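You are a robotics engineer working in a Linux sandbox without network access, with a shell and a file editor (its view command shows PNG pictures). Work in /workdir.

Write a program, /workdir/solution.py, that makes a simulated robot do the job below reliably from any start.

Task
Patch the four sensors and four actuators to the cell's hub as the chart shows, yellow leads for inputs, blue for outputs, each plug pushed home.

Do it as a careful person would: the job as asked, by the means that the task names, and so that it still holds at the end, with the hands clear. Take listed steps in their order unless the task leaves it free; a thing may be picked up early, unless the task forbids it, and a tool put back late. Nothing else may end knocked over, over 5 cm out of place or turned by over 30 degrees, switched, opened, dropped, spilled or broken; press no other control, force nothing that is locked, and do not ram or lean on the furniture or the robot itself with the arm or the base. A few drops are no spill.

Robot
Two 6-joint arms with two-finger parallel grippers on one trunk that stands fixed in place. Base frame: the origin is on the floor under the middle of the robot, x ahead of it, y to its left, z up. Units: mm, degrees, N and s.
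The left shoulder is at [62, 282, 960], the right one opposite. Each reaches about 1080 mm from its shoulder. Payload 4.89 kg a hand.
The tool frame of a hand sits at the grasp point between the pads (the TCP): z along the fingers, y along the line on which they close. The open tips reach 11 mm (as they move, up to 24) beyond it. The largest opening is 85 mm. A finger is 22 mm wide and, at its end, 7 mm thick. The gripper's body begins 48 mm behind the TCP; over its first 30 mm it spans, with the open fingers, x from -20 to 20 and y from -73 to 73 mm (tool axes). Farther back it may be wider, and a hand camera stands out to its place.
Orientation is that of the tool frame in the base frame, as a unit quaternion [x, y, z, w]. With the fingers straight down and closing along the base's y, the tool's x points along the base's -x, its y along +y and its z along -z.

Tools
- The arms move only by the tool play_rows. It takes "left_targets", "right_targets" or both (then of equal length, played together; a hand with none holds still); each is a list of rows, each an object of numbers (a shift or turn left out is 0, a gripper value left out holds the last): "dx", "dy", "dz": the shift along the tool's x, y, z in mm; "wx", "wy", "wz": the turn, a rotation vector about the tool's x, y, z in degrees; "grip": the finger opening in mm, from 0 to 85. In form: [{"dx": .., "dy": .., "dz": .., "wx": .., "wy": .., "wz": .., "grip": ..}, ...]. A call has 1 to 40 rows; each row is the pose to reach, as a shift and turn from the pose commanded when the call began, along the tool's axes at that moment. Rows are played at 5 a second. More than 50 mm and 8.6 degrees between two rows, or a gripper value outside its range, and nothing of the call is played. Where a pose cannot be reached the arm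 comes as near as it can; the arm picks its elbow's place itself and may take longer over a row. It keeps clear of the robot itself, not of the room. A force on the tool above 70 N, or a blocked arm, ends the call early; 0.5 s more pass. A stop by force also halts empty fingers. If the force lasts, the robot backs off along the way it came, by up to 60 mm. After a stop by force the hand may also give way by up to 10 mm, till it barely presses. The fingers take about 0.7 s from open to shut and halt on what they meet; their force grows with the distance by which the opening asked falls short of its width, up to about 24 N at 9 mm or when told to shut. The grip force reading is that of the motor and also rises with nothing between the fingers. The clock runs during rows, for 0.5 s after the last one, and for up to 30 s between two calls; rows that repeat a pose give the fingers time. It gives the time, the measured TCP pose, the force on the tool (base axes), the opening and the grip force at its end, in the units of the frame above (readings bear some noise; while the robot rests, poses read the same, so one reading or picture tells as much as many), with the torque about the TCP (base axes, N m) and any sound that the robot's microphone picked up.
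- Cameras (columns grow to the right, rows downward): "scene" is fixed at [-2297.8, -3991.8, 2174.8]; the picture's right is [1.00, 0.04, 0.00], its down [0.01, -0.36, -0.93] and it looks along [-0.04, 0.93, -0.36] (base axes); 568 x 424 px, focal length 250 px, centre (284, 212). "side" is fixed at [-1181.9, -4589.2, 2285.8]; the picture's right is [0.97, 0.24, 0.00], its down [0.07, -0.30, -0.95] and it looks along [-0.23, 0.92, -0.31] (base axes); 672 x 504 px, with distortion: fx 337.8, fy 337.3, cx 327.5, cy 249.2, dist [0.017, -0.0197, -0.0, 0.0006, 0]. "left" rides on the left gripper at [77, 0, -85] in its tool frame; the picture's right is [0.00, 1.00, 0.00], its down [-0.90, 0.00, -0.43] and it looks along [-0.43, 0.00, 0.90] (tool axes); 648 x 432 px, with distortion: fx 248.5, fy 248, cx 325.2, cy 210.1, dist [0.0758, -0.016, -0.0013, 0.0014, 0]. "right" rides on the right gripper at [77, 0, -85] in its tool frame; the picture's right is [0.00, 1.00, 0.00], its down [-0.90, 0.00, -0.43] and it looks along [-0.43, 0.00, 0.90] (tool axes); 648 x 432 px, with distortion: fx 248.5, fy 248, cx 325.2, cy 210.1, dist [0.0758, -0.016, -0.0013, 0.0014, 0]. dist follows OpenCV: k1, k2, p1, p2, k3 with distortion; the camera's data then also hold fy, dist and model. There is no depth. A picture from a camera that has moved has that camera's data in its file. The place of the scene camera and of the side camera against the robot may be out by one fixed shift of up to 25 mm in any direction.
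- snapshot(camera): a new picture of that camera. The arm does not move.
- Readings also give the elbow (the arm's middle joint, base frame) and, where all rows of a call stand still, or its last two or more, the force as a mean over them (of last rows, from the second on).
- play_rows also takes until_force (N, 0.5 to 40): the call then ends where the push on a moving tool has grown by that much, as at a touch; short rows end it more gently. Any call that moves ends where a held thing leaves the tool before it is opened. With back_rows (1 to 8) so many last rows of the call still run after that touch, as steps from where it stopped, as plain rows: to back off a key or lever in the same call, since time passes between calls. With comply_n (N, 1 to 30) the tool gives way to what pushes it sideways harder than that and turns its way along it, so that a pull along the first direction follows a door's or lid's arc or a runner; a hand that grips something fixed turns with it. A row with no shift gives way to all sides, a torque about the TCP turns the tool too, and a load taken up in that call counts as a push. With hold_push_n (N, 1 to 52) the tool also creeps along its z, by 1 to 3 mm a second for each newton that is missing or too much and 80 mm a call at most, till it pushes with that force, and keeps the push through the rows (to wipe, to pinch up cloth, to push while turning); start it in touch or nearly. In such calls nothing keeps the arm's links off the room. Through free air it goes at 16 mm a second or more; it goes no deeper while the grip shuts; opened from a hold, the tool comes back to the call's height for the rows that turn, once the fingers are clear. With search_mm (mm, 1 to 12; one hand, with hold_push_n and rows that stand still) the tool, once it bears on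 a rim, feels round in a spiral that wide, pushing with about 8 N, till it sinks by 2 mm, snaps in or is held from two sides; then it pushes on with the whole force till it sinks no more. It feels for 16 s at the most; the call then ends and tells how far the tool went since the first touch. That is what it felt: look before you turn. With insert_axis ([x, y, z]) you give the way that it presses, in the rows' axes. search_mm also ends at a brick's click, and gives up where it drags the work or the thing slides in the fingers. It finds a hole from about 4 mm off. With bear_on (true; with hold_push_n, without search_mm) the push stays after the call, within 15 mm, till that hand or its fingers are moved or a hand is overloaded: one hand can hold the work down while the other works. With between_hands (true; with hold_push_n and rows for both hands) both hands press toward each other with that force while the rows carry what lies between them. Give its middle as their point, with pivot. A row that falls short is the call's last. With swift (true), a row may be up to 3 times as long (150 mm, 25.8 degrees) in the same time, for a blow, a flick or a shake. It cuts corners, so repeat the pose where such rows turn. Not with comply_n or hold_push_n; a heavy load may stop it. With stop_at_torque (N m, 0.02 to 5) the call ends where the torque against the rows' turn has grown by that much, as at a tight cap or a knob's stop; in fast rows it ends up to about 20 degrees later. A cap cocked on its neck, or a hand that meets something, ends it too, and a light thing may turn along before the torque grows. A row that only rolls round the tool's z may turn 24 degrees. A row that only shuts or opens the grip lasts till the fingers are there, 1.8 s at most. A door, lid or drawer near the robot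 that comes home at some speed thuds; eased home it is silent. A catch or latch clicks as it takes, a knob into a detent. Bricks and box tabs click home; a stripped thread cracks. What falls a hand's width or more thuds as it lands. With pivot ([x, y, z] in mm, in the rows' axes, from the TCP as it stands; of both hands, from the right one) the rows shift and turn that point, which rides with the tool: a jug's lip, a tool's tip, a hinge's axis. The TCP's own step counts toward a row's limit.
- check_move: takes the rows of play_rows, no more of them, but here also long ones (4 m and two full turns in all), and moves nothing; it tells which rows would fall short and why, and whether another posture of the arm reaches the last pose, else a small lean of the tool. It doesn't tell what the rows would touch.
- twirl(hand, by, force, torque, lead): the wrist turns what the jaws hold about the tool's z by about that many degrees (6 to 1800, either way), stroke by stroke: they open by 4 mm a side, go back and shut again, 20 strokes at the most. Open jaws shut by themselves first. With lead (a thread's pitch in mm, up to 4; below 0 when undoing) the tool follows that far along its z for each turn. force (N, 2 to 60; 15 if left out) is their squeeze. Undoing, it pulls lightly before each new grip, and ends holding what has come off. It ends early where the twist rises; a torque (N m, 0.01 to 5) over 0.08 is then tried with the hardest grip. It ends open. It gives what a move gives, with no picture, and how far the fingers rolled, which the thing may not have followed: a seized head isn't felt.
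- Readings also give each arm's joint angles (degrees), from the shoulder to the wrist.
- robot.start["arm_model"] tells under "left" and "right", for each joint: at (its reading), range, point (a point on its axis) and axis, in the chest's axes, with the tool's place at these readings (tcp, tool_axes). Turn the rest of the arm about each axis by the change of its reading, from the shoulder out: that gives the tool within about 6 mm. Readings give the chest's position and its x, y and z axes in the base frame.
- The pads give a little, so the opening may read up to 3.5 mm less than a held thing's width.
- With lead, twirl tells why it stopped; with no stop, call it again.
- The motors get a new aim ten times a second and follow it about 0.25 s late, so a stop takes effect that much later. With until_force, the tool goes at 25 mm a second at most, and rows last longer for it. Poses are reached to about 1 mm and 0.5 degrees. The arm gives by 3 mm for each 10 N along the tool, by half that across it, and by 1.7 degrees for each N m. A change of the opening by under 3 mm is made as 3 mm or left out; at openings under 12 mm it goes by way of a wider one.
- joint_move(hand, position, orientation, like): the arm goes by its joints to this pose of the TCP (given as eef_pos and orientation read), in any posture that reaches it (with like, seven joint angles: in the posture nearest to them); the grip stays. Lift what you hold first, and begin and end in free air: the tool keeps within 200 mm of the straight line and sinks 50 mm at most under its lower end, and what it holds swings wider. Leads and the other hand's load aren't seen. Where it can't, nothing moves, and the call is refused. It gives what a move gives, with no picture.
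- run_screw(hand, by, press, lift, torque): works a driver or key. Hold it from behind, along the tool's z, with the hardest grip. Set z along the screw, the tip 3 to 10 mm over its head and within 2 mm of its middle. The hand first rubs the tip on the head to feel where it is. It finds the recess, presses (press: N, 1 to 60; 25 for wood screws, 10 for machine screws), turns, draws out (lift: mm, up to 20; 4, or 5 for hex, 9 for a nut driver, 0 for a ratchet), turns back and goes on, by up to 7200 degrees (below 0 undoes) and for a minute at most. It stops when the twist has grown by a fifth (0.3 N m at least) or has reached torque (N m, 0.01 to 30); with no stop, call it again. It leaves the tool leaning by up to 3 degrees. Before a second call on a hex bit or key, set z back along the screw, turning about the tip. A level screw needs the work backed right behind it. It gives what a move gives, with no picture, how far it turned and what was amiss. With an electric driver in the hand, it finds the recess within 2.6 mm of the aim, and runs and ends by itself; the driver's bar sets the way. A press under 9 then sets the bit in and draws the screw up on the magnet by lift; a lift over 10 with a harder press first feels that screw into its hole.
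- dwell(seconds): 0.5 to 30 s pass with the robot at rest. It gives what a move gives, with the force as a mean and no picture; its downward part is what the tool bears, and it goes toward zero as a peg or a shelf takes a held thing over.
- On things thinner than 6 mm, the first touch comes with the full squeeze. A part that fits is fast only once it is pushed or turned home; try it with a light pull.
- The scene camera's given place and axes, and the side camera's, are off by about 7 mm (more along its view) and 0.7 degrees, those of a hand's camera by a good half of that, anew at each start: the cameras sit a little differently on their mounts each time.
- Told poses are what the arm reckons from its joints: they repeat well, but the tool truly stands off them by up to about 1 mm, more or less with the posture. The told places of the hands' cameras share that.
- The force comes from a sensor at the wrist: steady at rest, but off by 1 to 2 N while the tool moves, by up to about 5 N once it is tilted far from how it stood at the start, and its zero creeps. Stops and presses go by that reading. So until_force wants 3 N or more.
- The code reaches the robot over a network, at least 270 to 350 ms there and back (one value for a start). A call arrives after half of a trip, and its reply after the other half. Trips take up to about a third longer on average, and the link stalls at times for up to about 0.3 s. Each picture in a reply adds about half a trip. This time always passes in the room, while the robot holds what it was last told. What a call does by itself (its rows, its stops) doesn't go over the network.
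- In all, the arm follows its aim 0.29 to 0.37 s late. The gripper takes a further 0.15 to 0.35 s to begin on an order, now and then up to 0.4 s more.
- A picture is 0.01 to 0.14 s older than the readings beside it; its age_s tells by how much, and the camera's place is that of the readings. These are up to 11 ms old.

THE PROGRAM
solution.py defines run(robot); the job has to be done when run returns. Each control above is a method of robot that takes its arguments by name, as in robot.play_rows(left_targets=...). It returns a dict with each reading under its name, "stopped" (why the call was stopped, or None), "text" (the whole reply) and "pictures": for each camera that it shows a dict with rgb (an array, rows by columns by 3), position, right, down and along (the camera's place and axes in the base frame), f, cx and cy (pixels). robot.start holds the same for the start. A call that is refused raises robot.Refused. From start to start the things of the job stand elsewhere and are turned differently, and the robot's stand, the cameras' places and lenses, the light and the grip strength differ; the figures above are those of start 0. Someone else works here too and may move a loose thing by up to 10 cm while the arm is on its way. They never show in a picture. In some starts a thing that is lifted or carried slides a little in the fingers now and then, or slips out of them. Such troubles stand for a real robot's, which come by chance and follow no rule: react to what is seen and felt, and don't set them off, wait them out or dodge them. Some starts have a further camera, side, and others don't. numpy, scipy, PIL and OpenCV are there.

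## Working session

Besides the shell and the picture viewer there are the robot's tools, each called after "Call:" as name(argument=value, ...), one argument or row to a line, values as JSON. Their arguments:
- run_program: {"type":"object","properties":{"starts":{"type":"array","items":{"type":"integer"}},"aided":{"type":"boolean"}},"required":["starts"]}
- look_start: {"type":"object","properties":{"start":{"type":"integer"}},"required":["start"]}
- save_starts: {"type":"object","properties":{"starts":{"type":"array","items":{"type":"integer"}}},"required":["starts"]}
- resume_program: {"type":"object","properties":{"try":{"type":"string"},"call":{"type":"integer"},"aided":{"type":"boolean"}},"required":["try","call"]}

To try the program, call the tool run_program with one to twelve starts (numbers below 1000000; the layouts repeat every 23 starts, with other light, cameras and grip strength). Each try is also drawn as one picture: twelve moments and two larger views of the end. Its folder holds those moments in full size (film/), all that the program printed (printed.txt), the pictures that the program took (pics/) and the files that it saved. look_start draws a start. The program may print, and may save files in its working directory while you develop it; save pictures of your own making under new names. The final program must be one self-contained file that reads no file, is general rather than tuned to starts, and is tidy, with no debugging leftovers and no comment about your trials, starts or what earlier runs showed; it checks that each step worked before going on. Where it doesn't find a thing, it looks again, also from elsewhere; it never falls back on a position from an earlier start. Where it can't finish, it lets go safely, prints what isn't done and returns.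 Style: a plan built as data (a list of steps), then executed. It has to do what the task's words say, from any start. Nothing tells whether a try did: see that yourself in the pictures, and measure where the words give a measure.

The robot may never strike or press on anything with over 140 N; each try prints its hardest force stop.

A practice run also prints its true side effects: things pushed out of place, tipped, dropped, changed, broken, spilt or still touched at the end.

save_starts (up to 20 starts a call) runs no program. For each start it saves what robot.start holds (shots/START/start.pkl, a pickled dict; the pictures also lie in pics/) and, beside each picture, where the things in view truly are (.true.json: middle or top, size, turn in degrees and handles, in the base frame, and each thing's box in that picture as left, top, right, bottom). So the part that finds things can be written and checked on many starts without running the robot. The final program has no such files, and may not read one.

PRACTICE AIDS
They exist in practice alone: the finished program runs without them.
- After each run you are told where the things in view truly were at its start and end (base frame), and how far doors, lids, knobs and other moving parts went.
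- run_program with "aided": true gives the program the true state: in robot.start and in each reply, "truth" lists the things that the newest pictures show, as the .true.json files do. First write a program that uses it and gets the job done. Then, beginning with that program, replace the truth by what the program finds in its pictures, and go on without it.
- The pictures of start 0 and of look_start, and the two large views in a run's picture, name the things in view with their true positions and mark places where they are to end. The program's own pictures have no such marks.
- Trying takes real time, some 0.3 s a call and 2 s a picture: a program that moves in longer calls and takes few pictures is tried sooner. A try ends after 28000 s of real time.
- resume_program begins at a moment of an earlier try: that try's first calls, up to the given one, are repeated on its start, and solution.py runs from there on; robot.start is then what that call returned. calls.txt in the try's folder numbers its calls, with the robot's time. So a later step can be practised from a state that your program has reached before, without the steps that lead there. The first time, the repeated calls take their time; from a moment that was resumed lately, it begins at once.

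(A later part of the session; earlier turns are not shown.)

```bash
cd /workdir/dev; cat src/70_job.py src/80_plan.py
```

```text
# ---------------------------------------------------------------- the job

TRAVEL_HEIGHT = 985.0
HANGING_HEIGHT = 850.0
SEATED_HEIGHT = COLLAR[1]
# Views as (camera's place, target, heading of the fingers); y and the heading count toward the hand's own side.
BOARD_VIEWS = [((-220, 0, 290), (30, 0, 0), 0), ((-200, -70, 150), (70, 20, 0), 20), ((-150, 0, 95), (100, 0, 0), 0),
               ((-130, 150, 130), (30, -60, 0), -50), ((-50, 70, 210), (-40, -20, 0), -85)]
CHART_VIEWS = [((20, 0, 230), (330, 0, 120), 0), ((-30, 40, 200), (330, 0, 130), 0),
               ((20, -60, 230), (330, -60, 120), 0), ((20, 80, 230), (330, 80, 120), 0),
               ((-100, 0, 260), (330, 0, 150), 0)]
LEAD_VIEWS = [((-130, 280, 270), (-40, 280, -38), 0), ((-10, 280, 270), (120, 280, -38), 0),
              ((-130, 460, 270), (0, 460, -38), 0), ((-130, 70, 290), (-30, 70, 0), 0),
              ((-220, 200, 270), (-170, 200, -38), 0)]
CHECK_VIEWS = [((-30, 290, 130), (0, 40, 0), -85), ((-130, 240, 140), (10, 40, 0), -55),
               ((40, 270, 150), (10, 40, 0), -95), ((-240, 70, 150), (0, 50, 0), -5)]
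# The hand-over keeps the cord nearly straight, so that no loop can catch on a gripper. Each stage gives the
# holder's place from the hanging spot and the giver's place from the holder, as (toward the giver, up).
HAND_OVER = [((-40, 40), (170, 170)), ((-60, 130), (225, 0)), ((-50, 190), (174, -121)), ((-40, 220), (110, -180))]


class Job:
    """The steps of the job. Each does nothing if its end is already reached, and raises Trouble if it fails."""

    def __init__(self, robot):
        self.rig = Rig(robot)
        self.board = None
        self.wiring = {}
        self.seated = set()
        self.inspected = set()
        self.missed = []

    # ------------------------------------------------------------ places and ways

    def view_pose(self, hand, view, shift=0.0):
        place, target, turned = view
        middle = np.array([825.0, 0.0, BENCH_GUESS + JACK_HEIGHT]) if self.board is None else self.board.position
        mirror = [1, hand.side, 1]
        return looking(middle + np.multiply(place, mirror) + shift * LEFT, middle + np.multiply(target, mirror),
                       hand.side * turned)

    def hanging_spot(self, colour):
        """Where a lead's free plug is to hang: over the bench, beside the board."""
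        side = SIDES[colour]
        return np.array([self.board.position[0] - 105, side * min(side * self.board.position[1] + 280, 370),
                         HANGING_HEIGHT])

    def hand_for(self, jack):
        """The hand on a device's own side serves it; the other one reaches over to the hub."""
        colour = JACK_COLOURS[jack]
        return self.rig.on_side(SIDES[colour] if jack in DEVICES[colour] else -SIDES[colour])

    def jack_azimuth(self, jack):
        return 180 - self.hand_for(jack).side * (65 if jack in DEVICES[JACK_COLOURS[jack]] else 5)

    def seated_plug(self, hand, jack):
        return Plug(hand.board.world(JACKS[jack]) + SEATED_HEIGHT * UP, -UP)

    def over_jack(self, jack, height):
        """The pose that holds the plug for this jack so high over its place in it."""
        hand = self.hand_for(jack)
        return presenting(hand.plug, self.seated_plug(hand, jack).at(-height), self.jack_azimuth(jack))

    def holders(self):
        return [hand for hand in self.rig.hands if hand.plug]

    def park(self, *hands):
        paths = {hand: [hand.pose.at_least(TRAVEL_HEIGHT), holding([540, hand.side * 400, 1030], 180, 10)]
                 for hand in hands}
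        paths = {hand: path for hand, path in paths.items() if distance(hand.pose.position, path[1].position) > 20}
        if paths:
            self.rig.move(paths, grip=WIDE_OPEN)

    @staticmethod
    def travel(hand, goal, **options):
        """Goes up, across above the cords on the board, and down to the goal."""
        hand.move(hand.pose.at_least(TRAVEL_HEIGHT), goal.at_least(TRAVEL_HEIGHT), goal, **options)

    # ------------------------------------------------------------ getting to know the cell

    def survey(self, hand):
        """Finds the board, and from its jacks how the hand's camera sits."""
        self.park(self.rig.other(hand))
        for shift in (0, 150, -150):
            if self.board is None:
                self.board = find_board(hand.look_from(self.view_pose(hand, BOARD_VIEWS[0], shift), grip=WIDE_OPEN))
        if self.board is None:
            raise Trouble("the board isn't in sight")
        views = [hand.look_from(self.view_pose(hand, view), grip=WIDE_OPEN) for view in BOARD_VIEWS]
        board, mount_error, good = calibrate(views, self.board)
        if not good:
            raise Trouble("the jacks aren't where the board has them")
        self.board, hand.board, hand.mount_error = board, board, mount_error

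    def study_chart(self):
        hand = self.rig.on_side(self.board.position[1] - 20)
        self.park(self.rig.other(hand))
        for pose in filter(hand.reaches, (self.view_pose(hand, view) for view in CHART_VIEWS)):
            self.travel(hand, pose, grip=WIDE_OPEN)
            self.wiring = read_chart(hand.look())
            if self.wiring:
                return
        raise Trouble("the chart can't be read")

    # ------------------------------------------------------------ taking a lead

    def find_lead(self, colour):
        """The hand, the views, the plug and the grasp for the loose lead that is easiest to take."""
        for side, view in product((SIDES[colour], -SIDES[colour]), LEAD_VIEWS):
            hand = self.rig.on_side(side)
            poses = [self.view_pose(hand, view, shift * side) for shift in (-40, 40)]
            if not all(map(hand.reaches, poses)):
                continue
            self.park(self.rig.other(hand))
            self.travel(hand, poses[0], grip=WIDE_OPEN)
            views = [hand.look(), hand.look_from(poses[1])]
            region = self.board.position + grid(np.arange(-270, 200, 3), side * (view[1][1] + np.arange(-260, 260, 3)),
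                                                np.arange(4, 54, 3) - JACK_HEIGHT)
            choices = [(cost + 15 * sum(distance(plug.centre, spot) < 15 for spot in self.missed), plug, pose)
                       for plug in find_plugs(views, colour, region, LEVEL_AXES)
                       if plug.misfit < GOOD_FIT and abs(plug.axis[2]) < 0.6
                       for cost, pose in flat_grasps(plug, views, hand.board)]
            for _, plug, pose in sorted(choices, key=lambda choice: choice[0]):
                if hand.reaches(pose) and hand.reaches(pose.shifted(200 * UP)):
                    return hand, views, plug, pose
        raise Trouble(f"no loose {colour} lead is in sight and in reach")

    def take_lead(self, jacks):
        """Picks a lead up by one plug, unless one is already in hand or in one of the jacks."""
        if self.holders() or self.seated.intersection(jacks):
            return
        colour = JACK_COLOURS[jacks[0]]
        hand, views, plug, grasp = self.find_lead(colour)
        self.missed.append(plug.centre)
        self.travel(hand, grasp.shifted(55 * UP), grip=50)
        views.append(hand.look())
        now = fit_plug(views[-1:], colour, plug, give=np.array([30, 30, 0.1]), swing=np.array([1, 1, 0.005]))
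        if now.misfit > 1.5 * GOOD_FIT or distance(now.centre, plug.centre) > 4 or now.axis @ plug.axis < 0.97:
            raise Trouble("the plug no longer lies where it was seen")
        grasp = grasp.shifted(fit_plug(views, colour, plug).centre - plug.centre)
        hand.move(grasp.shifted(22 * UP), stride=12, grip=PICK_OPENING)
        hand.move(grasp, stride=6, until_force=8)
        if distance(hand.pose.position, grasp.position) < 4:
            hand.grip(0)
        if not hand.pinches_plug():
            hand.grip(PICK_OPENING)
            hand.move(hand.pose.shifted(60 * UP), stride=20)
            raise Trouble("the fingers didn't get the plug")
        hand.plug = now.seen_from(hand.pose)
        self.missed.pop()

    @staticmethod
    def hanging_from(hand, point):
        """The pose that holds the hand's plug at the point, with the cord leaving toward the other hand."""
        return holding(point, 180 - hand.side * 90, 0) if hand.holds_flat() else holding(point, 180 - hand.side * 75)

    def hang(self, holder, spot):
        """Lets the lead hang from the holder alone, with its free plug at the spot."""
        giver = self.rig.other(holder)
        away, here = giver.side * LEFT, holder.pose
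        goal = self.hanging_from(holder, spot + (275 * UP - 66 * away if holder.holds_flat() else 220 * UP - 40 * away))
        if giver.plug:
            stages = HAND_OVER[giver.pose.position[2] < here.position[2] + 100:]
            span = 1.0 if giver.holds_flat() else 0.87
            places = [(spot + np.dot(own, [away, UP]), span * np.dot(apart, [away, UP])) for own, apart in stages]
            self.rig.move({holder: [self.hanging_from(holder, place) for place, _ in places],
                           giver: [self.hanging_from(giver, place + apart) for place, apart in places]}, stride=25)
            giver.grip(50)
            giver.move(giver.pose.shifted(50 * away + 40 * UP))
        elif distance(here.position[:2], spot[:2]) > 200 or abs(self.board.local(here.position)[1]) < 195:
            self.park(giver)
            holder.move(here.at_least(goal.position[2] + 80), goal.shifted(80 * UP), stride=25)
        elif here.position[2] < goal.position[2] - 130:
            holder.move(here.at_least(950).toward(goal.shifted(-150 * UP), 0.5), goal.shifted(-130 * UP), stride=30)
        if distance(holder.pose.position, goal.position) > 5:
            holder.move(goal, stride=14)

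    def shake_loose(self, holder):
        """Tips the holder over, so that a cord that lies on it slides off."""
        here = holder.pose
        tipped = holding(here.position + 30 * UP, 180 - holder.side * 90, -50)
        while not holder.reaches(tipped) and distance(tipped.position, here.position) > 5:
            tipped = here.toward(tipped, 0.85)
        holder.move(tipped)
        self.rig.wait(1.0)
        holder.move(here)

    def catch(self, hand, colour):
        """Takes the lead's other plug upright, as it hangs from the other hand."""
        holder, spot = self.rig.other(hand), self.hanging_spot(colour)
        if hand.ready or holder.plug is None:
            return
        self.hang(holder, spot)
        azimuth = 180 - hand.side * (70 if hand.side == SIDES[colour] else 45)
        span = np.arange(-70, 71, 2.5)
        for attempt in range(5):
            poses = [holding(spot + 70 * heading(azimuth + turned) + 45 * UP, azimuth + turned)
                     for turned in (hand.side * 25, -hand.side * 25)]
            if distance(hand.pose.position, poses[0].position) > 170:
                self.travel(hand, poses[0], grip=WIDE_OPEN)
            else:
                hand.move(poses[0], grip=WIDE_OPEN)
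            views = [hand.look(), hand.look_from(poses[1])]
            if holder.plug is None:
                raise Trouble("the lead slipped out of the fingers")
            found = [plug for plug in find_plugs(views, colour, spot + grid(span, span, span), [-UP])
                     if plug.axis[2] < -0.85]
            if found:
                rough = min(found, key=lambda plug: distance(plug.centre, spot) + 200 * plug.misfit)
                spot = rough.centre
                views.append(hand.look_from(upright_grasp(rough, azimuth).shifted(35 * heading(azimuth)), grip=44))
                later = fit_plug(views[1:], colour, rough)
                if later.misfit < GOOD_FIT and distance(later.centre, rough.centre) < 1.5:
                    return self.close_on(hand, colour, sharpened(views, fit_plug(views, colour, later)), azimuth)
            elif attempt == 2:
                hand.move(hand.pose.shifted(80 * heading(azimuth)))
                self.shake_loose(holder)
            self.rig.wait(1.5)
        self.lay_down(colour)
        raise Trouble("no plug hung still where it could be taken")

    def close_on(self, hand, colour, plug, azimuth):
        """Grips an upright plug and notes how it sits in the fingers."""
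        hand.move(upright_grasp(plug, azimuth), stride=15)
        hand.grip(0)
        if hand.pinches_plug():
            held = plug.seen_from(hand.pose)
            held = Plug(held.centre * [1, 0, 1], unit(held.axis * [1, 0, 1]))
            slide = body_end(hand.look(), colour, held.carried_by(hand.pose))
            if slide is not None and abs(slide) < 2:
                hand.plug, hand.ready = Plug(held.at(slide), held.axis), True
                return
        hand.grip(44)
        hand.move(hand.pose.shifted(50 * heading(azimuth)), stride=20)
        raise Trouble("the fingers didn't get the plug")

    @staticmethod
    def still_ready(hand, colour):
        """Whether the plug still sits in the fingers as it was taken."""
        if hand.ready:
            slide = body_end(hand.look(), colour, hand.plug.carried_by(hand.pose))
            hand.ready = slide is not None and abs(slide) < 1.8
        return hand.ready

    def lay_down(self, colour):
        """Lays the lead in hand on the bench beside the board."""
        holder, spot = max(self.holders(), key=lambda hand: hand.side * SIDES[colour]), self.hanging_spot(colour)
        if len(self.holders()) == 2:
            self.hang(holder, spot)
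        self.park(self.rig.other(holder))
        self.hang(holder, spot)
        bench = self.board.position[2] - JACK_HEIGHT
        ahead = holder.pose.shifted(120 * AHEAD)
        holder.move(ahead, ahead.shifted((bench + 15 - HANGING_HEIGHT) * UP),
                    holder.pose.shifted(-40 * AHEAD).at_height(bench + 50), stride=25)
        holder.grip(50)
        holder.move(holder.pose.shifted(40 * holder.side * LEFT + 60 * UP))
        self.park(holder)

    # ------------------------------------------------------------ plugging in

    def carry(self, jacks):
        """Brings both plugs over their jacks, the second one a little aside."""
        if self.seated.intersection(jacks):
            return
        (port, device), colour = jacks, JACK_COLOURS[jacks[0]]
        first, second = map(self.hand_for, jacks)
        if not (first.ready and second.ready):
            raise Trouble("the plugs aren't both in hand")
        gap = JACKS[device][0] - JACKS[port][0]
        aside = second.side * 40 * LEFT + (np.clip(gap, -90, 90) - gap) * AHEAD
        goals = {first: self.over_jack(port, 35), second: self.over_jack(device, 75).shifted(aside)}
        middle, paths = (first.pose.position + second.pose.position) / 2, {}
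        for hand, goal in goals.items():
            level = Pose(middle + hand.side * 97 * LEFT, hand.pose.axes).at_height(TRAVEL_HEIGHT)
            paths[hand] = [hand.pose.toward(level, 0.5).shifted(hand.side * 20 * LEFT), level,
                           goal.at_height(TRAVEL_HEIGHT), goal]
        self.rig.move(paths, stride=30)
        if not all([self.still_ready(hand, colour) for hand in goals]):
            raise Trouble("a plug has moved in the fingers")

    def plug_in(self, jack):
        """Pushes a plug home in the jack, lets go and backs away."""
        hand, colour = self.hand_for(jack), JACK_COLOURS[jack]
        if jack in self.seated:
            return
        for _ in range(3):
            if hand.ready:
                hand.move(self.over_jack(jack, 30), stride=20)
            if not self.still_ready(hand, colour):
                break
            hand.move(self.over_jack(jack, PIN[1] - PIN[0] + 3), stride=10)
            if self.push_home(hand):
                hand.grip(24)
                hand.move(hand.pose.shifted(25 * heading(self.jack_azimuth(jack)) + 20 * UP), stride=15)
                if self.is_home(hand.look(), hand, jack):
                    self.seated.add(jack)
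                self.back_away(hand)
                if jack in self.seated:
                    return
        hand.ready = False
        raise Trouble(f"the plug didn't go home in {jack}")

    def push_home(self, hand):
        """Feels for the hole and presses; tells whether the plug snapped in."""
        for options in ({"hold_push_n": 24, "search_mm": 5}, {"hold_push_n": 28}):
            reply = self.rig.play({hand: [{"dx": 0}] * 6}, insert_axis=(-UP @ hand.pose.axes).tolist(), **options)
            if "snap" in reply["text"].partition("heard")[2]:
                return True
        return False

    def is_home(self, view, hand, jack):
        sunk = body_end(view, JACK_COLOURS[jack], self.seated_plug(hand, jack))
        return sunk is not None and abs(sunk) < 2.5

    def back_away(self, hand):
        """Leaves the cords on the board, ready to stop if one of them catches on the hand."""
        back = hand.pose.shifted(-60 * hand.pose.axes[:, 2])
        hand.move(back, back.at_least(TRAVEL_HEIGHT - 40), stride=20, until_force=8)
        self.park(hand)

    def unplug(self, jacks):
        """Makes ready for a new try: draws a single seated plug out again if its partner can't follow it."""
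        seated = self.seated.intersection(jacks)
        if len(seated) == 2 or any(hand.ready for hand in self.holders()) and len(seated) == 1:
            return
        for jack in seated:
            hand, azimuth = self.hand_for(jack), self.jack_azimuth(jack)
            for other in self.holders():
                other.move(other.pose.shifted(other.side * 40 * LEFT).at_least(self.board.position[2] + 90), stride=20)
            if not self.holders():
                self.park(self.rig.other(hand))
            plug = self.seated_plug(hand, jack)
            grasp = upright_grasp(plug, azimuth)
            self.travel(hand, grasp.shifted(-60 * grasp.axes[:, 2]), grip=PICK_OPENING)
            self.close_on(hand, JACK_COLOURS[jack], plug, azimuth)
            self.seated.remove(jack)
            hand.move(hand.pose.shifted(25 * UP), stride=4)
            self.still_ready(hand, JACK_COLOURS[jack])
        over_board = [hand for hand in self.holders() if abs(self.board.local(hand.pose.position)[1]) < 195]
        if over_board:
            self.rig.move({hand: [hand.pose.at_least(TRAVEL_HEIGHT)] for hand in over_board}, stride=25)

    def let_go(self, jacks):
        """Gives a lead up: leaves it on the bench, or on the board if one of its plugs is in."""
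        if self.holders() and not self.seated.intersection(jacks):
            self.unplug(jacks)
            self.lay_down(JACK_COLOURS[jacks[0]])
        for hand in self.holders():
            hand.grip(24)
            self.back_away(hand)
        self.park(*self.rig.hands)

    def inspect(self):
        """Looks at every seated plug once more, and forgets those that aren't home."""
        if self.seated == self.inspected:
            return
        doubtful = set(self.seated)
        for hand in self.rig.hands:
            self.park(self.rig.other(hand))
            for pose in filter(hand.reaches, (self.view_pose(hand, view) for view in CHECK_VIEWS)):
                if any(SIDES[JACK_COLOURS[jack]] == hand.side for jack in doubtful):
                    self.travel(hand, pose, grip=WIDE_OPEN)
                    view = hand.look()
                    doubtful = {jack for jack in doubtful if not self.is_home(view, hand, jack)}
        self.seated -= doubtful
        self.inspected = set(self.seated)


# ---------------------------------------------------------------- the plan

@dataclass
class Task:
    """Steps, each an action with its arguments. After trouble they are taken again from the first;
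    if the tries run out, the fallback steps follow."""
    name: str
    steps: list
    tries: int
    fallback: list = ()


def opening_plan(job):
    return [*(Task(f"find the board with the {hand.name} hand", [(job.survey, hand)], 3) for hand in job.rig.hands),
            Task("read the chart", [(job.study_chart,)], 2)]


def patching_plan(job):
    """A task for each lead, from the hub's far row to its near one, so that no cord is in the way.
    They come again after each inspection, where only those that it found wanting have anything to do."""
    leads = []
    for row, colour in product(range(4), SIDES):
        jacks = port, device = PORTS[colour][row], job.wiring[PORTS[colour][row]]
        steps = [(job.unplug, jacks), (job.take_lead, jacks),
                 (job.catch, job.hand_for(port), colour), (job.catch, job.hand_for(device), colour),
                 (job.carry, jacks), (job.plug_in, port), (job.plug_in, device)]
        leads.append(Task(f"patch {device} to {port}", steps, 8, [(job.let_go, jacks)]))
    return [*leads, Task("inspect the board", [(job.inspect,)], 2)] * 3


def take_steps(name, steps):
    try:
        for action, *arguments in steps:
            action(*arguments)
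    except Trouble as trouble:
        print(f"{name}: {trouble}")
        return False
    return True


def execute(task):
    if any(take_steps(task.name, task.steps) for _ in range(task.tries)):
        return True
    any(take_steps(task.name, task.fallback) for _ in range(3))
    return False


def run(robot):
    job = Job(robot)
    if all(map(execute, opening_plan(job))):
        for task in patching_plan(job):
            execute(task)
    execute(Task("clear the hands", [(job.park, *job.rig.hands)], 3))
    missing = [jack for jack in JACKS if jack not in job.seated]
    print(f"Not done: no plug is home in {', '.join(missing)}." if missing else "All eight leads are patched.")
```

```bash
cd /workdir/dev; cat src/30_view.py src/40_board.py src/50_plug.py src/60_grasp.py
```

```text
# ---------------------------------------------------------------- pictures

def tint(rgb, colour):
    """How much each pixel has the leads' colour, from 0 to 1."""
    red, green, blue = np.moveaxis(rgb.astype(np.float32), -1, 0)
    total = red + green + blue + 30
    if colour == "yellow":
        strength = (np.minimum(red, green) - blue - np.maximum(0, 0.72 * red - green) * 3
                    - np.maximum(0, green - red)) / total
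        return np.clip((strength - 0.07) / 0.15, 0, 1)
    return np.clip(((blue - np.maximum(red, green)) / total - 0.07) / 0.10, 0, 1)


class View:
    """A picture of a hand's camera, with the geometry to measure in it."""

    def __init__(self, picture, mount_error, opening):
        self.rgb = np.ascontiguousarray(picture["rgb"])
        self.focal = np.array([picture["f"], picture.get("fy", picture["f"])], float)
        self.centre = np.array([picture["cx"], picture["cy"]], float)
        self.distortion = np.asarray(picture.get("dist", np.zeros(5)), float)
        self.told = Pose(np.array(picture["position"], float),
                         frame(np.array(picture["along"], float), np.array(picture["right"], float)))
        self.tool = Pose.placing(CAMERA_MOUNT.position, self.told.position, self.told.axes @ CAMERA_MOUNT.axes.T)
        self.opening = opening
        self.tints = {}
        self.correct(mount_error)
        self.clear = self.beside_fingers()

    def correct(self, mount_error):
        self.camera = Pose(self.told.world(mount_error[:3]), self.told.axes @ turn(mount_error[3:]))

    def pixels(self, points):
        """Where points lie in the picture; far outside it for those that the lens doesn't take in."""
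        local = self.camera.local(points)
        depth = np.maximum(local[..., 2], 1.0)
        x, y = np.clip(local[..., 0] / depth, -1.8, 1.8), np.clip(local[..., 1] / depth, -1.3, 1.3)
        k1, k2, p1, p2, k3 = self.distortion
        r2 = x * x + y * y
        gain = 1 + r2 * (k1 + r2 * (k2 + r2 * k3))
        bent = np.stack([x * gain + 2 * p1 * x * y + p2 * (r2 + 2 * x * x),
                         y * gain + p1 * (r2 + 2 * y * y) + 2 * p2 * x * y], -1)
        return np.where(local[..., 2:] > 1.0, bent * self.focal + self.centre, -1e3)

    def scale(self, points):
        """Pixels to a millimetre at these points."""
        return self.focal[0] / np.maximum(self.camera.local(points)[..., 2], 1.0)

    def sample(self, image, points):
        """The image's values where the points lie, zero outside it."""
        spots = self.pixels(points).astype(np.float32)
        flat = spots.reshape(-1, 2)
        padded = np.pad(flat, ((0, -len(flat) % 1024), (0, 0))).reshape(-1, 1024, 2)
        values = cv2.remap(image, padded, None, cv2.INTER_LINEAR)
        return values.reshape(-1, *image.shape[2:])[:len(flat)].reshape(spots.shape[:-1] + image.shape[2:])

    def tint(self, colour):
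        if colour not in self.tints:
            self.tints[colour] = tint(self.rgb, colour)
        return self.tints[colour]

    def beside_fingers(self):
        """1 where the hand's own fingers don't hide the scene, else 0."""
        clear = np.ones(self.rgb.shape[:2], np.float32)
        for part in finger_parts(self.opening):
            outline = cv2.convexHull(self.pixels(self.tool.world(part)).round().astype(np.int32))
            cv2.fillConvexPoly(clear, outline, 0)
        return cv2.erode(clear, np.ones((3, 3), np.uint8))


def looking(camera_place, target, tool_heading):
    """The tool pose whose camera looks from there at the target, the fingers toward the given heading."""
    along = unit(np.subtract(target, camera_place))
    axes = frame(along, np.cross(UP, heading(tool_heading))) @ CAMERA_MOUNT.axes.T
    return Pose.placing(CAMERA_MOUNT.position, camera_place, axes)


# ---------------------------------------------------------------- the board

# The board's frame lies level with the jacks, amid the four rows of devices.
SENSORS = ["LIGHT BARRIER", "PROXIMITY", "DOOR SWITCH", "PRESSURE"]
ACTUATORS = ["BEACON", "BUZZER", "GRIPPER VALVE", "BELT MOTOR"]
DEVICES = {"yellow": SENSORS, "blue": ACTUATORS}
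PORTS = {"yellow": [f"IN {n}" for n in range(1, 5)], "blue": [f"OUT {n}" for n in range(1, 5)]}
SIDES = {"yellow": 1, "blue": -1}
JACKS = {name: np.array([first - pitch * row, SIDES[colour] * offset, 0.0])
         for names, first, pitch, offset in ((DEVICES, 96, 64, 104), (PORTS, 80, 52, 20))
         for colour in SIDES for row, name in enumerate(names[colour])}
JACK_COLOURS = {name: colour for colour in SIDES for name in DEVICES[colour] + PORTS[colour]}
RING_RADII = (5.8, 9.5)
JACK_HEIGHT = 38.0
BENCH_GUESS = 740.0


def ring_template(step):
    span = np.arange(-13, 13.01, step)
    radius = np.linalg.norm(grid(span, span), axis=-1)
    return np.clip(np.minimum(radius - RING_RADII[0], RING_RADII[1] - radius) / 1.5 + 0.5, 0, 1).astype(np.float32)


def ring_matches(view, colour, points, step):
    """How like a jack's ring the picture is round each inner point of a level grid."""
    red, green, blue = np.moveaxis(view.sample(view.rgb, points).astype(np.float32), -1, 0)
    shade = (red + green) / 2 - blue if colour == "yellow" else blue - (red + green) / 2
    shade = np.maximum(shade, 0)
    template = ring_template(step)
    template -= template.mean()
    box = np.ones_like(template)
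    mean = cv2.matchTemplate(shade, box, cv2.TM_CCORR) / box.size
    spread = cv2.matchTemplate(shade * shade, box, cv2.TM_CCORR) - box.size * mean * mean
    floor = box.size * 8.0 ** 2
    return cv2.matchTemplate(shade, template, cv2.TM_CCORR) / np.sqrt((spread + floor) * (template ** 2).sum())


def find_board(view):
    """The board's rough pose from the pattern of its sixteen rings, or None."""
    step, height = 1.0, BENCH_GUESS + JACK_HEIGHT
    points = grid(np.arange(560, 1120, step), np.arange(-480, 480, step), [height])[:, :, 0]
    likeness = {colour: cv2.GaussianBlur(cv2.dilate(ring_matches(view, colour, points, step), np.ones((5, 5))),
                                         (0, 0), 1.5) for colour in SIDES}
    best, pose = 0.0, None
    for yaw in np.arange(-30, 30.1, 1.5):
        axes, total = turn(yaw * UP), 0
        for name, jack in JACKS.items():
            x, y, _ = axes @ jack / step
            image = likeness[JACK_COLOURS[name]]
            total = total + cv2.warpAffine(image, np.float32([[1, 0, -y], [0, 1, -x]]), image.shape[::-1])
        if total.max() > best:
            row, column = np.unravel_index(total.argmax(), total.shape)
            best, pose = total.max(), Pose(points[row, column] + [13, 13, 0], axes)
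    return pose if best > 0.35 * len(JACKS) else None


def find_ring(view, colour, guess, reach):
    """The middle of the ring within reach of the guess, on the guess's level, or None."""
    step = 0.5
    span = np.arange(-13 - reach, 13.01 + reach, step)
    points = guess + grid(span, span, [0])[:, :, 0]
    likeness = ring_matches(view, colour, points, step)
    row, column = np.unravel_index(likeness.argmax(), likeness.shape)
    if likeness.max() < 0.6 or min(row, column) == 0 or max(row, column) == len(likeness) - 1:
        return None
    lines = likeness[row - 1:row + 2, column], likeness[row, column - 1:column + 2]
    fine = [(a - c) / (2 * (a - 2 * b + c)) for a, b, c in lines]
    middle = points[row, column] + [13 + step * fine[0], 13 + step * fine[1], 0]
    rim = middle + np.array([11 * heading(angle) for angle in range(0, 360, 45)])
    return middle if view.sample(view.clear, rim).min() > 0.5 else None


def calibrate(views, board):
    """Fits the board's pose and the camera's place on its mount to the rings in one hand's views.

    Returns the board, the mount's error and whether the fit is a good one."""
    def unpack(values):
        for view in views:
            view.correct(values[4:])
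        return Pose(values[:3], turn(values[3] * UP))

    def misfit(values):
        pose = unpack(values)
        errors = [(view.pixels(pose.world(JACKS[name])) - spot) for view, name, spot in sightings]
        return np.r_[np.ravel(errors), values[4:] / [8, 8, 8, 1, 1, 1]]

    values = np.r_[board.position, turn_between(np.eye(3), board.axes)[2], np.zeros(6)]
    for reach in (16, 5, 3):
        board = unpack(values)
        found = [(view, name, find_ring(view, JACK_COLOURS[name], board.world(jack), reach))
                 for view in views for name, jack in JACKS.items()]
        sightings = [(view, name, view.pixels(middle)) for view, name, middle in found if middle is not None]
        if len(sightings) < 6 * len(views):
            return board, np.zeros(6), False
        fit = least_squares(misfit, values, loss="soft_l1", f_scale=0.5)
        values = fit.x
    return unpack(values), values[4:], np.median(np.abs(fit.fun)) < 0.6



# ---------------------------------------------------------------- plugs

# A plug's parts as (from, to, radius), along its axis from the middle of the coloured body toward the pin.
BODY, COLLAR, PIN = (-10.5, 10.5, 6.5), (10.5, 18.5, 5.75), (18.5, 27.5, 2.25)
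SLEEVE = [(-14.5, -10.5, 3.6), (-18.5, -14.5, 3.0), (-24.0, -18.5, 2.1)]
PLUG_RADIUS = BODY[2]
LEVEL_AXES = [heading(angle) for angle in range(0, 360, 15)]
GOOD_FIT = 0.2


@dataclass
class Plug:
    centre: np.ndarray
    axis: np.ndarray
    misfit: float = 0.0

    def at(self, along):
        return self.centre + np.multiply.outer(along, self.axis)

    def seen_from(self, pose):
        return Plug(pose.local(self.centre), self.axis @ pose.axes, self.misfit)

    def carried_by(self, pose):
        return Plug(pose.world(self.centre), pose.axes @ self.axis, self.misfit)


class Patch:
    """The part of a view round a plug's supposed place, to compare with the plug's outline."""

    def __init__(self, view, colour, plug, margin, soft):
        self.origin = view.camera.position
        sight = frame(plug.centre - self.origin, plug.axis + 1e-6)
        step = 0.7
        points = plug.centre + grid(np.arange(-24, 24, step), np.arange(-14, 14.1, step), [0])[:, :, 0] @ sight.T
        self.rays = unit(points - self.origin)
        near = np.max(self.depths(plug, [BODY, (-17.0, 14.0, 3.0)]), axis=0) > -margin
        near &= view.sample(view.clear, points) > 0.99
        self.pixel = 1 / view.scale(plug.centre)
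        self.rays = self.rays[near]
        soft = max(soft, 0.8 * self.pixel)
        self.blur = 2.8 * soft
        self.seen = cv2.GaussianBlur(view.sample(view.tint(colour), points), (0, 0), soft / step)[near]

    def depths(self, plug, parts):
        """How far each ray lies inside the outline of each part."""
        offset = plug.centre - self.origin
        cos = self.rays @ plug.axis
        sin = np.sqrt(np.maximum(1 - cos * cos, 1e-4))
        across = np.abs(self.rays @ np.cross(offset, plug.axis)) / sin
        along = (self.rays @ offset * cos - plug.axis @ offset) / sin
        return [np.minimum(radius - across, (end - start) / 2 * sin - np.abs(along - (start + end) / 2 * sin)
                           + np.abs(cos) * np.sqrt(np.maximum(radius ** 2 - across ** 2, 0)))
                for start, end, radius in parts]

    def expected(self, plug, swell):
        """The plug's colour along each ray, where it spreads by swell pixels beyond the outline."""
        collar, *coloured = self.depths(plug, [COLLAR, BODY, *SLEEVE])
        depth = np.max(coloured, axis=0)
        if plug.axis @ (plug.centre - self.origin) < 0:
            depth = np.minimum(depth, -collar)
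        return np.clip(0.5 + (depth + swell * self.pixel) / self.blur, 0, 1)


def plug_misfit(views, colour, plug, swell=0.0):
    """The share of the plug's outline that each view contradicts; not a number where it doesn't show the plug."""
    shares = []
    for view in views:
        patch = Patch(view, colour, plug, 2.5, 0)
        expected = patch.expected(plug, swell)
        shown = view.sample(view.clear, plug.at([-8, 0, 8])).min() > 0.5 and expected.sum() > 50
        shares.append(np.abs(expected - patch.seen).sum() / expected.sum() if shown else np.nan)
    return np.array(shares)


def fit_plug(views, colour, guess, give=30.0, swing=1.0):
    """Moves the plug till its outline agrees with the views. It is tied to the guess, by give (mm, along
    the base's axes) and by swing (the same for its direction)."""
    across = frame_about(guess.axis)[:, :2]

    def unpack(values):
        return Plug(guess.centre + values[:3], unit(guess.axis + across @ values[3:5] / 15))

    def misfit(values):
        plug = unpack(values)
        return np.concatenate([patch.expected(plug, np.tanh(values[5])) - patch.seen for patch in patches]
                              + [values[:3] / give, (plug.axis - guess.axis) / swing, 3 * values[5:]])

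    values = np.zeros(6)
    for margin, soft in ((6, 1.5), (3, 0)):
        patches = [Patch(view, colour, unpack(values), margin, soft) for view in views]
        values = least_squares(lambda step: misfit(values + step - 1), np.ones(6), diff_step=0.02,
                               max_nfev=12, xtol=1e-3).x + values - 1
    plug = unpack(values)
    shares = plug_misfit(views, colour, plug, np.clip(values[5], -0.6, 0.3))
    plug.misfit = np.inf if np.isnan(shares).all() else float(np.nanmean(shares))
    return plug


def rough_plug(views, colour, centre, axes):
    """The plug near this point, along one of the axes, that best explains the colour round it."""
    marks = np.array([(along, across, 1) for along in (-8, 0, 8) for across in (-4, 4)] + [(-15, 0, 2), (-21, 0, 1)]
                     + [(along, across, -1) for along in (-6, 6) for across in (-9.5, 9.5)]
                     + [(16, 0, -2), (22, 0, -2), (-17, -7, -1), (-17, 7, -1)])
    guesses = [Plug(centre + shift * axis, axis) for axis in axes for shift in (-4, 0, 4)]
    spines = np.array([guess.at(marks[:, 0]) for guess in guesses])
    scores = 0
    for view in views:
        sideways = unit(np.cross([guess.axis + 1e-6 for guess in guesses], centre - view.camera.position))
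        scores = scores + view.sample(view.tint(colour), spines + marks[:, 1:2] * sideways[:, None]) @ marks[:, 2]
    return guesses[np.argmax(scores)]


def find_plugs(views, colour, points, axes):
    """The plugs whose middles lie among the points and which point roughly along one of the axes, best first."""
    points = points.reshape(-1, 3)
    errors = np.zeros(len(points))
    for view in views:
        coloured = np.pad(view.tint(colour) * view.clear > 0.5, 1).astype(np.uint8)
        thickness = cv2.distanceTransform(coloured, cv2.DIST_L2, 5)[1:-1, 1:-1]
        radii = (view.sample(thickness, points) - 0.5) / view.scale(points)
        errors = np.maximum(errors, np.abs(radii - PLUG_RADIUS))
        points, errors = points[errors < 3], errors[errors < 3]
    plugs = []
    while len(points) and len(plugs) < 24:
        centre = points[errors.argmin()]
        plugs.append(fit_plug(views, colour, rough_plug(views, colour, centre, axes)))
        apart = np.linalg.norm(points - centre, axis=1) > 12
        points, errors = points[apart], errors[apart]
    plugs = sorted((plug for plug in plugs if plug.misfit < 2 * GOOD_FIT), key=lambda plug: plug.misfit)
    return [plug for n, plug in enumerate(plugs) if all(distance(plug.centre, other.centre) > 10 for other in plugs[:n])]


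def body_end(view, colour, plug):
    """How far the coloured body's front end lies beyond where it should, along the axis; None if it isn't seen."""
    toward, sideways, _ = frame(plug.axis, view.camera.position - plug.centre).T
    along = np.arange(-4, 25, 0.25)
    strip = plug.at(along)[:, None] + PLUG_RADIUS * toward + np.outer(np.arange(-2.5, 2.6), sideways)
    profile = view.sample(view.tint(colour), strip).mean(1)
    drop = np.correlate(profile, np.r_[np.ones(16), -np.ones(16)] / 16, "valid")
    return along[drop.argmax() + 16] - BODY[1] if drop.max() > 0.35 else None


def axis_plane(view, plug):
    """The normal of the plane through the camera and the plug's axis, from the sharp edges along its sides."""
    stations = np.array([(along, radius) for start, end, radius in (PIN, COLLAR, BODY, *SLEEVE)
                         for along in np.arange(start + 1, end - 0.9)])
    sideways = unit(np.cross(plug.axis, plug.centre - view.camera.position))
    step, across = 0.1, np.arange(-12, 12, 0.1)
    points = plug.at(stations[:, 0])[:, None] + np.outer(across, sideways)
    colours = gaussian_filter1d(view.sample(view.rgb.astype(np.float32), points), 0.4 / step, axis=1, order=1)
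    edges = np.sqrt(np.linalg.norm(colours, axis=-1)) * view.sample(view.clear, points)
    lines = grid(np.arange(-1.5, 1.51, 0.05), np.arange(-0.13, 0.131, 0.004)).reshape(-1, 2)
    middles = lines[:, :1] + lines[:, 1:] * stations[:, 0]
    strength = sum(edges[np.arange(len(stations)), np.rint((middles + sign * stations[:, 1] + 12) / step).astype(int)]
                   for sign in (-1, 1))
    offset, slope = lines[strength.sum(1).argmax()]
    return unit(np.cross(plug.axis + slope * sideways, plug.centre + offset * sideways - view.camera.position))


def sharpened(views, plug):
    """The plug, its axis moved onto the line in which the views' planes through it meet."""
    normals = np.array([axis_plane(view, plug) for view in views])
    axis = np.linalg.svd(normals)[2][-1]
    gaps = [normal @ (view.camera.position - plug.centre) for normal, view in zip(normals, views)]
    shift = np.linalg.lstsq(np.vstack([normals, plug.axis]), [*gaps, 0], rcond=None)[0]
    return Plug(plug.centre + shift, axis * np.sign(axis @ plug.axis), plug.misfit)


# ---------------------------------------------------------------- grasps

# An upright plug is held by a leaning hand, so that its cord passes beside the palm.
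LEAN = 35.0
HOLD_POINT = np.array([-3.0, 0.0, 14.0])
HOLD_ABOVE_MIDDLE = 2.5
PICK_OPENING = 26.0
# What stands in a hand's way, as boxes (middle, half size) in the board's frame.
OBSTACLES = np.array([[(-6, 0, -36), (140, 182, 4)],
                      [(0, 0, -17), (122, 143, 17)],
                      [(22, 161, 0), (100, 16, 34)],
                      [(-100, 161, -15), (20, 16, 19)],
                      [(0, -161, 0), (122, 15, 34)],
                      [(330, 0, 0), (145, 900, 60)],
                      [(345, 0, 150), (130, 900, 150)]], float)


def leaning(azimuth, lean=LEAN):
    """The axes of a hand whose body and camera lean toward the azimuth."""
    return frame(-np.cos(np.radians(lean)) * UP - np.sin(np.radians(lean)) * heading(azimuth), heading(azimuth))


def swing_onto(start, end):
    """The smallest rotation that takes one direction to another."""
    return turn(unit(np.cross(start, end) + 1e-9) * angle_between(start, end))


def holding(point, azimuth, lean=LEAN):
    return Pose.placing(HOLD_POINT, point, leaning(azimuth, lean))


def upright_grasp(plug, azimuth):
    """The pose that takes a hanging or standing plug from this azimuth, leaning clear of its cord."""
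    lean = LEAN + np.clip(90 - angle_between(plug.axis, heading(azimuth)), 0, 7)
    return Pose.placing(HOLD_POINT, plug.at(-HOLD_ABOVE_MIDDLE), swing_onto(-UP, plug.axis) @ leaning(azimuth, lean))


def presenting(plug, point, azimuth):
    """The pose in which a plug, given in the tool's frame, points straight down with its middle at the point."""
    axes = leaning(azimuth)
    return Pose.placing(plug.centre, point, swing_onto(axes @ plug.axis, -UP) @ axes)


def hand_outline(opening):
    """Points on the outside of the fingers and the camera, in the tool frame."""
    corners = finger_parts(opening)
    shares = np.linspace(0, 1, 6)[:, None, None]
    edges = [(part + shares * (np.roll(part, 1, axis=0) - part)).reshape(-1, 3) for part in corners]
    return np.vstack(edges + [grid([65, 98], [-18, 18], [-84, -110]).reshape(-1, 3)])


def intrusion(points, board):
    """How deep the points reach into the things on and behind the board; below zero if they keep clear."""
    return (OBSTACLES[:, 1] - np.abs(board.local(points)[:, None] - OBSTACLES[:, 0])).min(-1).max()


def flat_grasps(plug, views, board):
    """Ways to take a lying plug from above, each with a cost that grows with what is in the way."""
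    sideways = unit(np.cross(UP, plug.axis))
    under_fingers = plug.centre + grid(np.arange(-12, 13, 4), [-25, -21, -17, -13, -10, 10, 13, 17, 21, 25]) \
        @ [plug.axis, sideways]
    clutter = min(sum(view.sample(view.tint(colour), under_fingers).mean() for colour in SIDES) for view in views)
    for skew, (lean, bite) in product((0, -15, 15), ((0, 5.0), (-10, 3.3), (10, 3.3))):
        along = turn(skew * UP) @ plug.axis
        axes = turn(lean * along) @ frame(np.cross(along, np.cross(along, UP)), along)
        pose = Pose.placing(np.array([0, 0, fingertip_reach(0) - bite]), plug.centre, axes)
        depth = intrusion(pose.world(hand_outline(PICK_OPENING)), board)
        if depth < 0:
            yield (100 * clutter + 60 * plug.misfit + 2 * max(depth + 6, 0) + abs(pose.roll) / 10 + abs(skew) / 2
                   + abs(lean) / 2 + angle_between(along, along * [1, 1, 0]) / 2), pose
```

```bash
cd /workdir/dev; cat devlog.py lib.py sv.py mk.sh; for s in 0 1 5; do echo == $s; tail -n 22 ../runs/010_start$s/dev.log | cut -c1-220; cat ../runs/010_start$s/printed.txt | head -8 | cut -c1-200; done
```

```text
# ======== development only
import pickle as _pk, time as _tm, traceback as _tb
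np.set_printoptions(precision=1, suppress=True, linewidth=200)
_L = []
def _log(*a):
    with open('dev.log', 'a') as f: print(f'[{_S["n"]} {_S["t"]:.0f}]', *a, file=f)
_S = {'n': 0, 't': 0, 'truth': None}
class _Proxy:
    def __init__(s, r): s._r = r; s.start = r.start; s.Refused = r.Refused
    def __getattr__(s, k):
        f = getattr(s._r, k)
        def g(**kw):
            rep = f(**kw); _S['n'] += 1; _S['t'] = rep.get('time_s', _S['t']); _S['truth'] = rep.get('truth')
            _L.append((_S['n'], k, kw, {a: b for a, b in rep.items() if a != 'pictures'},
                       {c: {a: b for a, b in p.items() if a != 'rgb'} for c, p in rep.get('pictures', {}).items()}))
            if k != 'snapshot':
                extra = [l for l in rep['text'].split('\n') if l and not l.startswith(('left_', 'right_', 'time_s', 'chest', 'truth', 'stopped', 'left joints', 'right joints'))]
                if rep['stopped'] or 'hold_push_n' in kw or any(w in l for l in extra for w in ('heard', 'short', 'reach')):
                    _log('   ', k, [h for h in kw if 'targets' not in h], str(rep['stopped']).replace('; the commanded pose is now the measured one', ''), ' | '.join(extra)[:330],
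                         *[(h, rep[h + '_eef_pos'], rep[h + '_contact_force'], rep[h + '_grip_width']) for h in ('left', 'right') if h + '_targets' in kw])
            return rep
        return g
def _fmt(x):
    if isinstance(x, Hand): return x.name
    if isinstance(x, Plug): return f'P{x.centre}{(x.axis*100).round()}m{x.misfit:.2f}'
    if isinstance(x, Pose): return f'Pose{x.position}r{x.roll:.0f}'
    if isinstance(x, (tuple, list)): return '(' + ','.join(map(_fmt, x)) + ')'
    if isinstance(x, View): return 'V'
    if isinstance(x, np.ndarray): return str(x) if x.size < 8 else 'arr'
    if isinstance(x, float): return f'{x:.2f}'
    return str(x)
def _wrapm(name):
    f = getattr(Job, name)
    def g(self, *a, **k):
        _log(name, _fmt(a))
        try: r = f(self, *a, **k)
        except Trouble as e: _log('TROUBLE', name, e); raise
        if r is not None: _log('  ->', name, _fmt(r))
        return r
    setattr(Job, name, g)
def _wrapf(name, args=False):
    f = globals()[name]
    def g(*a, **k):
        r = f(*a, **k); _log('  ', name, _fmt(r)); return r
    globals()[name] = g
for _n in ('find_lead', 'hang', 'close_on', 'push_home', 'shake_loose', 'lay_down', 'let_go'): _wrapm(_n)
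for _n in ('find_plugs', 'body_end', 'read_chart'): _wrapf(_n)
_sr = Job.still_ready
def _still(hand, colour):
    r = _sr(hand, colour)
    t = [t for t in _S['truth'] or [] if 'plug' in t['name'] and distance(t['centre'], hand.pose.position) < 45]
    if hand.plug: _log('   ready', hand.name, r, hand.opening, [(hand.pose.local(x['centre']) - hand.plug.at(4.5), x['tilt']) for x in t])
    return r
Job.still_ready = staticmethod(_still)
_ts = take_steps
def take_steps(name, steps):
    import io, contextlib
    b = io.StringIO(); n = _S['n']
    with contextlib.redirect_stdout(b): r = _ts(name, steps)
    if _S['n'] != n: _log('== TASK', name, r, b.getvalue().strip())
    _S['tr'] = _S.get('tr', 0) + (not r)
    if _S['tr'] > 25 or _S['t'] > 1900: raise RuntimeError('too long')
    return r
_init = Job.__init__
def _i(self, r): _init(self, r); _S['job'] = self
Job.__init__ = _i
_run = run
def run(robot):
    try: _run(_Proxy(robot))
    except Exception: _log(_tb.format_exc()); print(_tb.format_exc()[-600:])
    j = _S['job']
    print('seated', len(j.seated), 't', _S['t'], 'troubles', _S.get('tr'))
    _pk.dump((_L, {h.name: h.mount_error for h in j.rig.hands}, {h.name: h.board and (h.board.position, h.board.axes) for h in j.rig.hands}), open('log.pkl', 'wb'))
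import glob,pickle,sys,time,os
for _f in sorted(glob.glob('/workdir/dev/src/[0-8]*.py')): exec(compile(open(_f).read(),_f,'exec'),globals())
np.set_printoptions(precision=2,suppress=True,linewidth=160)
def load8(n):
    log=pickle.load(open(f'/workdir/runs/008_start{n}/log.pkl','rb'))
    cache=f'/workdir/dev/cal8_{n}.pkl'
    if os.path.exists(cache): b,err=pickle.load(open(cache,'rb')); b=Pose(*b)
    else:
        err={}; b=None
        for h in ('left','right'):
            vs=[View(log[f'cal_{h}{i}'][1],np.zeros(6),log[f'cal_{h}{i}'][2]) for i in range(5)]
            if b is None: b=find_board(vs[0])
            b,err[h],ok=calibrate(vs,b)
        pickle.dump(((b.position,b.axes),err),open(cache,'wb'))
    V={k:View(v[1],err[v[0]],v[2]) for k,v in log.items()}
    for k,v in log.items(): V[k].truth=v[3]; V[k].hand=v[0]
    return V,b
def mont(ims,cols,name='v',sc=1,labels=None):
    out=[]
    for i,im in enumerate(ims):
        if im.dtype!=np.uint8: im=np.clip(im*255,0,255).astype(np.uint8)
        if im.ndim==2: im=np.dstack([im]*3)
        im=np.ascontiguousarray(im[...,::-1])
        if sc!=1: im=cv2.resize(im,None,fx=sc,fy=sc,interpolation=cv2.INTER_CUBIC if sc>1 else cv2.INTER_AREA)
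        if labels: cv2.putText(im,str(labels[i]),(3,14),0,.5,(0,0,255),1)
        out.append(im)
    h=max(i.shape[0] for i in out); w=max(i.shape[1] for i in out)
    out=[np.pad(i,((0,h-i.shape[0]),(0,w-i.shape[1]),(0,0))) for i in out]
    while len(out)%cols: out.append(out[0]*0)
    cv2.imwrite('/workdir/view/'+name+'.png',np.vstack([np.hstack(out[i:i+cols]) for i in range(0,len(out),cols)]))
def draw(v,ps,col=(255,0,0),im=None,sc=1):
    im=(cv2.resize(v.rgb,None,fx=sc,fy=sc,interpolation=cv2.INTER_CUBIC) if im is None else im)
    for p in ps:
        w=unit(np.cross(p.axis,p.centre-v.camera.position))
        pts=np.array([p.at(-10.5)+6.5*w,p.at(10.5)+6.5*w,p.at(27.5),p.at(10.5)-6.5*w,p.at(-10.5)-6.5*w])
        cv2.polylines(im,[(((v.pixels(pts)+.5)*sc-.5)*16).astype(np.int32)],True,col,1,cv2.LINE_AA,4)
    return im
def crop(v,im,p,r=45,sc=1):
    x,y=(v.pixels(p)*sc).astype(int); r=r*sc
    x=np.clip(x,0,im.shape[1]); y=np.clip(y,0,im.shape[0])
    return np.pad(im,((r,r),(r,r),(0,0)))[y:y+2*r,x:x+2*r]
class Run:
    def __init__(s,name):
        s.dir=f'/workdir/runs/{name}'
        s.L,s.err,b=pickle.load(open(s.dir+'/log.pkl','rb')); s.boards={k:v and Pose(*v) for k,v in b.items()}
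        pics=sorted((f for f in glob.glob(s.dir+'/pics/*.png') if not os.path.basename(f).startswith('000')),key=lambda f:int(os.path.basename(f).split('_')[0]))
        s.snaps=[l for l in s.L if l[1]=='snapshot']; s.file={l[0]:f for l,f in zip(s.snaps,pics)}; s.by={l[0]:l for l in s.L}
    def view(s,n):
        l=s.by[n]; h=l[2]['camera']; p=dict(l[4][h]); p['rgb']=cv2.imread(s.file[n])[...,::-1]
        op=[x[3][h+'_grip_width'] for x in s.L[:n] if h+'_grip_width' in x[3]][-1]
        v=View(p,s.err[h],op); v.truth=l[3].get('truth'); v.hand=h; v.n=n; return v
    def views(s,a,b): return [s.view(n) for n in s.file if a<=n<=b]
    def pose(s,n,h):
        r=s.by[n][3]; return Pose(np.array(r[h+'_eef_pos']),Rotation.from_quat(r[h+'_orientation']).as_matrix())
    def near(s,n,p,r=60): return [(t['name'],t['centre'],t.get('tilt')) for t in s.by[n][3].get('truth') or [] if 'plug' in t['name'] and distance(t['centre'],p)<r]
from lib import *
# sv.py run cols scale rot n...
R=Run(sys.argv[1]); ns=[]
for a in sys.argv[5:]:
    if '-' in a: lo,hi=map(int,a.split('-')); ns+=[n for n in R.file if lo<=n<=hi]
    else: ns.append(int(a))
k=-1 if sys.argv[4]=='1' else 1
mont([R.view(n).rgb[::k,::k] for n in ns],int(sys.argv[2]),sc=float(sys.argv[3]),labels=[f'{n} {R.by[n][2]["camera"]}' for n in ns])
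#!/bin/bash
cd /workdir/dev; cat src/[0-8]*.py "$@" > ../solution.py; python3 -m py_compile ../solution.py && wc -l ../solution.py
== 0
    if any(take_steps(task.name, task.steps) for _ in range(task.tries)):
       ~~~^^^^^^^^^^^^^^^^^^^^^^^^^^^^^^^^^^^^^^^^^^^^^^^^^^^^^^^^^^^^^^
  File "solution.py", line 1208, in <genexpr>
    if any(take_steps(task.name, task.steps) for _ in range(task.tries)):
           ~~~~~~~~~~^^^^^^^^^^^^^^^^^^^^^^^
  File "solution.py", line 1282, in take_steps
    with contextlib.redirect_stdout(b): r = _ts(name, steps)
                                            ~~~^^^^^^^^^^^^^
  File "solution.py", line 1200, in take_steps
    action(*arguments)
    ~~~~~~^^^^^^^^^^^^
  File "solution.py", line 990, in catch
    self.hang(holder, spot)
    ~~~~~~~~~^^^^^^^^^^^^^^
  File "solution.py", line 1259, in g
    try: r = f(self, *a, **k)
             ~^^^^^^^^^^^^^^^
  File "solution.py", line 960, in hang
    stages = HAND_OVER[giver.pose.position[2] < here.position[2] + 100:]
             ~~~~~~~~~^^^^^^^^^^^^^^^^^^^^^^^^^^^^^^^^^^^^^^^^^^^^^^^^^^
TypeError: slice indices must be integers or None or have an __index__ method

                               ~~~^^^^^^^^^^^^^
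  File "solution.py", line 1200, in take_steps
    action(*arguments)
    ~~~~~~^^^^^^^^^^^^
  File "solution.py", line 990, in catch
    self.hang(holder, spot)
    ~~~~~~~~~^^^^^^^^^^^^^^
  File "solution.py", line 1259, in g
== 1
[13 21] == TASK find the board with the left hand True 
[14 24]     play_rows [] None left hand out of reach, approached as far as the arm can: row 2 (row 2: joint 3 at its end (1 is at the shoulder); short by 32.0 mm and 0.0 degrees) ('left', [785.8, -91.8, 952.4], [-0.7, 0.
[14 24] == TASK find the board with the right hand False find the board with the right hand: a move fell short
[15 25]     play_rows [] None left hand out of reach, approached as far as the arm can: row 1 (row 1: joint 3 at its end (1 is at the shoulder); short by 22.0 mm and 0.0 degrees) ('left', [783.6, -90.7, 962.7], [0.1, 1.7
[15 25] == TASK find the board with the right hand False find the board with the right hand: a move fell short
[16 26]     play_rows [] None left hand out of reach, approached as far as the arm can: row 1 (row 1: joint 3 at its end (1 is at the shoulder); short by 12.0 mm and 0.0 degrees) ('left', [782.0, -90.1, 973.2], [-0.1, 0.
[16 26] == TASK find the board with the right hand False find the board with the right hand: a move fell short
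[17 31] == TASK clear the hands True 
Not done: no plug is home in LIGHT BARRIER, PROXIMITY, DOOR SWITCH, PRESSURE, BEACON, BUZZER, GRIPPER VALVE, BELT MOTOR, IN 1, IN 2, IN 3, IN 4, OUT 1, OUT 2, OUT 3, OUT 4.
seated 0 t 30.6 troubles 3
== 5
[13 20] == TASK find the board with the left hand True 
[14 22]     play_rows [] None left hand out of reach, approached as far as the arm can: row 2 (row 2: joint 3 at its end (1 is at the shoulder); short by 33.0 mm and 0.0 degrees) ('left', [783.3, -96.5, 953.4], [0.4, 0.9
[14 22] == TASK find the board with the right hand False find the board with the right hand: a move fell short
[15 24]     play_rows [] None left hand out of reach, approached as far as the arm can: row 1 (row 1: joint 3 at its end (1 is at the shoulder); short by 22.0 mm and 0.0 degrees) ('left', [781.8, -95.4, 962.6], [-0.2, 0.
[15 24] == TASK find the board with the right hand False find the board with the right hand: a move fell short
[16 25]     play_rows [] None left hand out of reach, approached as far as the arm can: row 1 (row 1: joint 3 at its end (1 is at the shoulder); short by 12.0 mm and 0.0 degrees) ('left', [780.8, -94.1, 973.0], [-0.9, 0.
[16 25] == TASK find the board with the right hand False find the board with the right hand: a move fell short
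[17 29] == TASK clear the hands True 
Not done: no plug is home in LIGHT BARRIER, PROXIMITY, DOOR SWITCH, PRESSURE, BEACON, BUZZER, GRIPPER VALVE, BELT MOTOR, IN 1, IN 2, IN 3, IN 4, OUT 1, OUT 2, OUT 3, OUT 4.
seated 0 t 28.8 troubles 3
```

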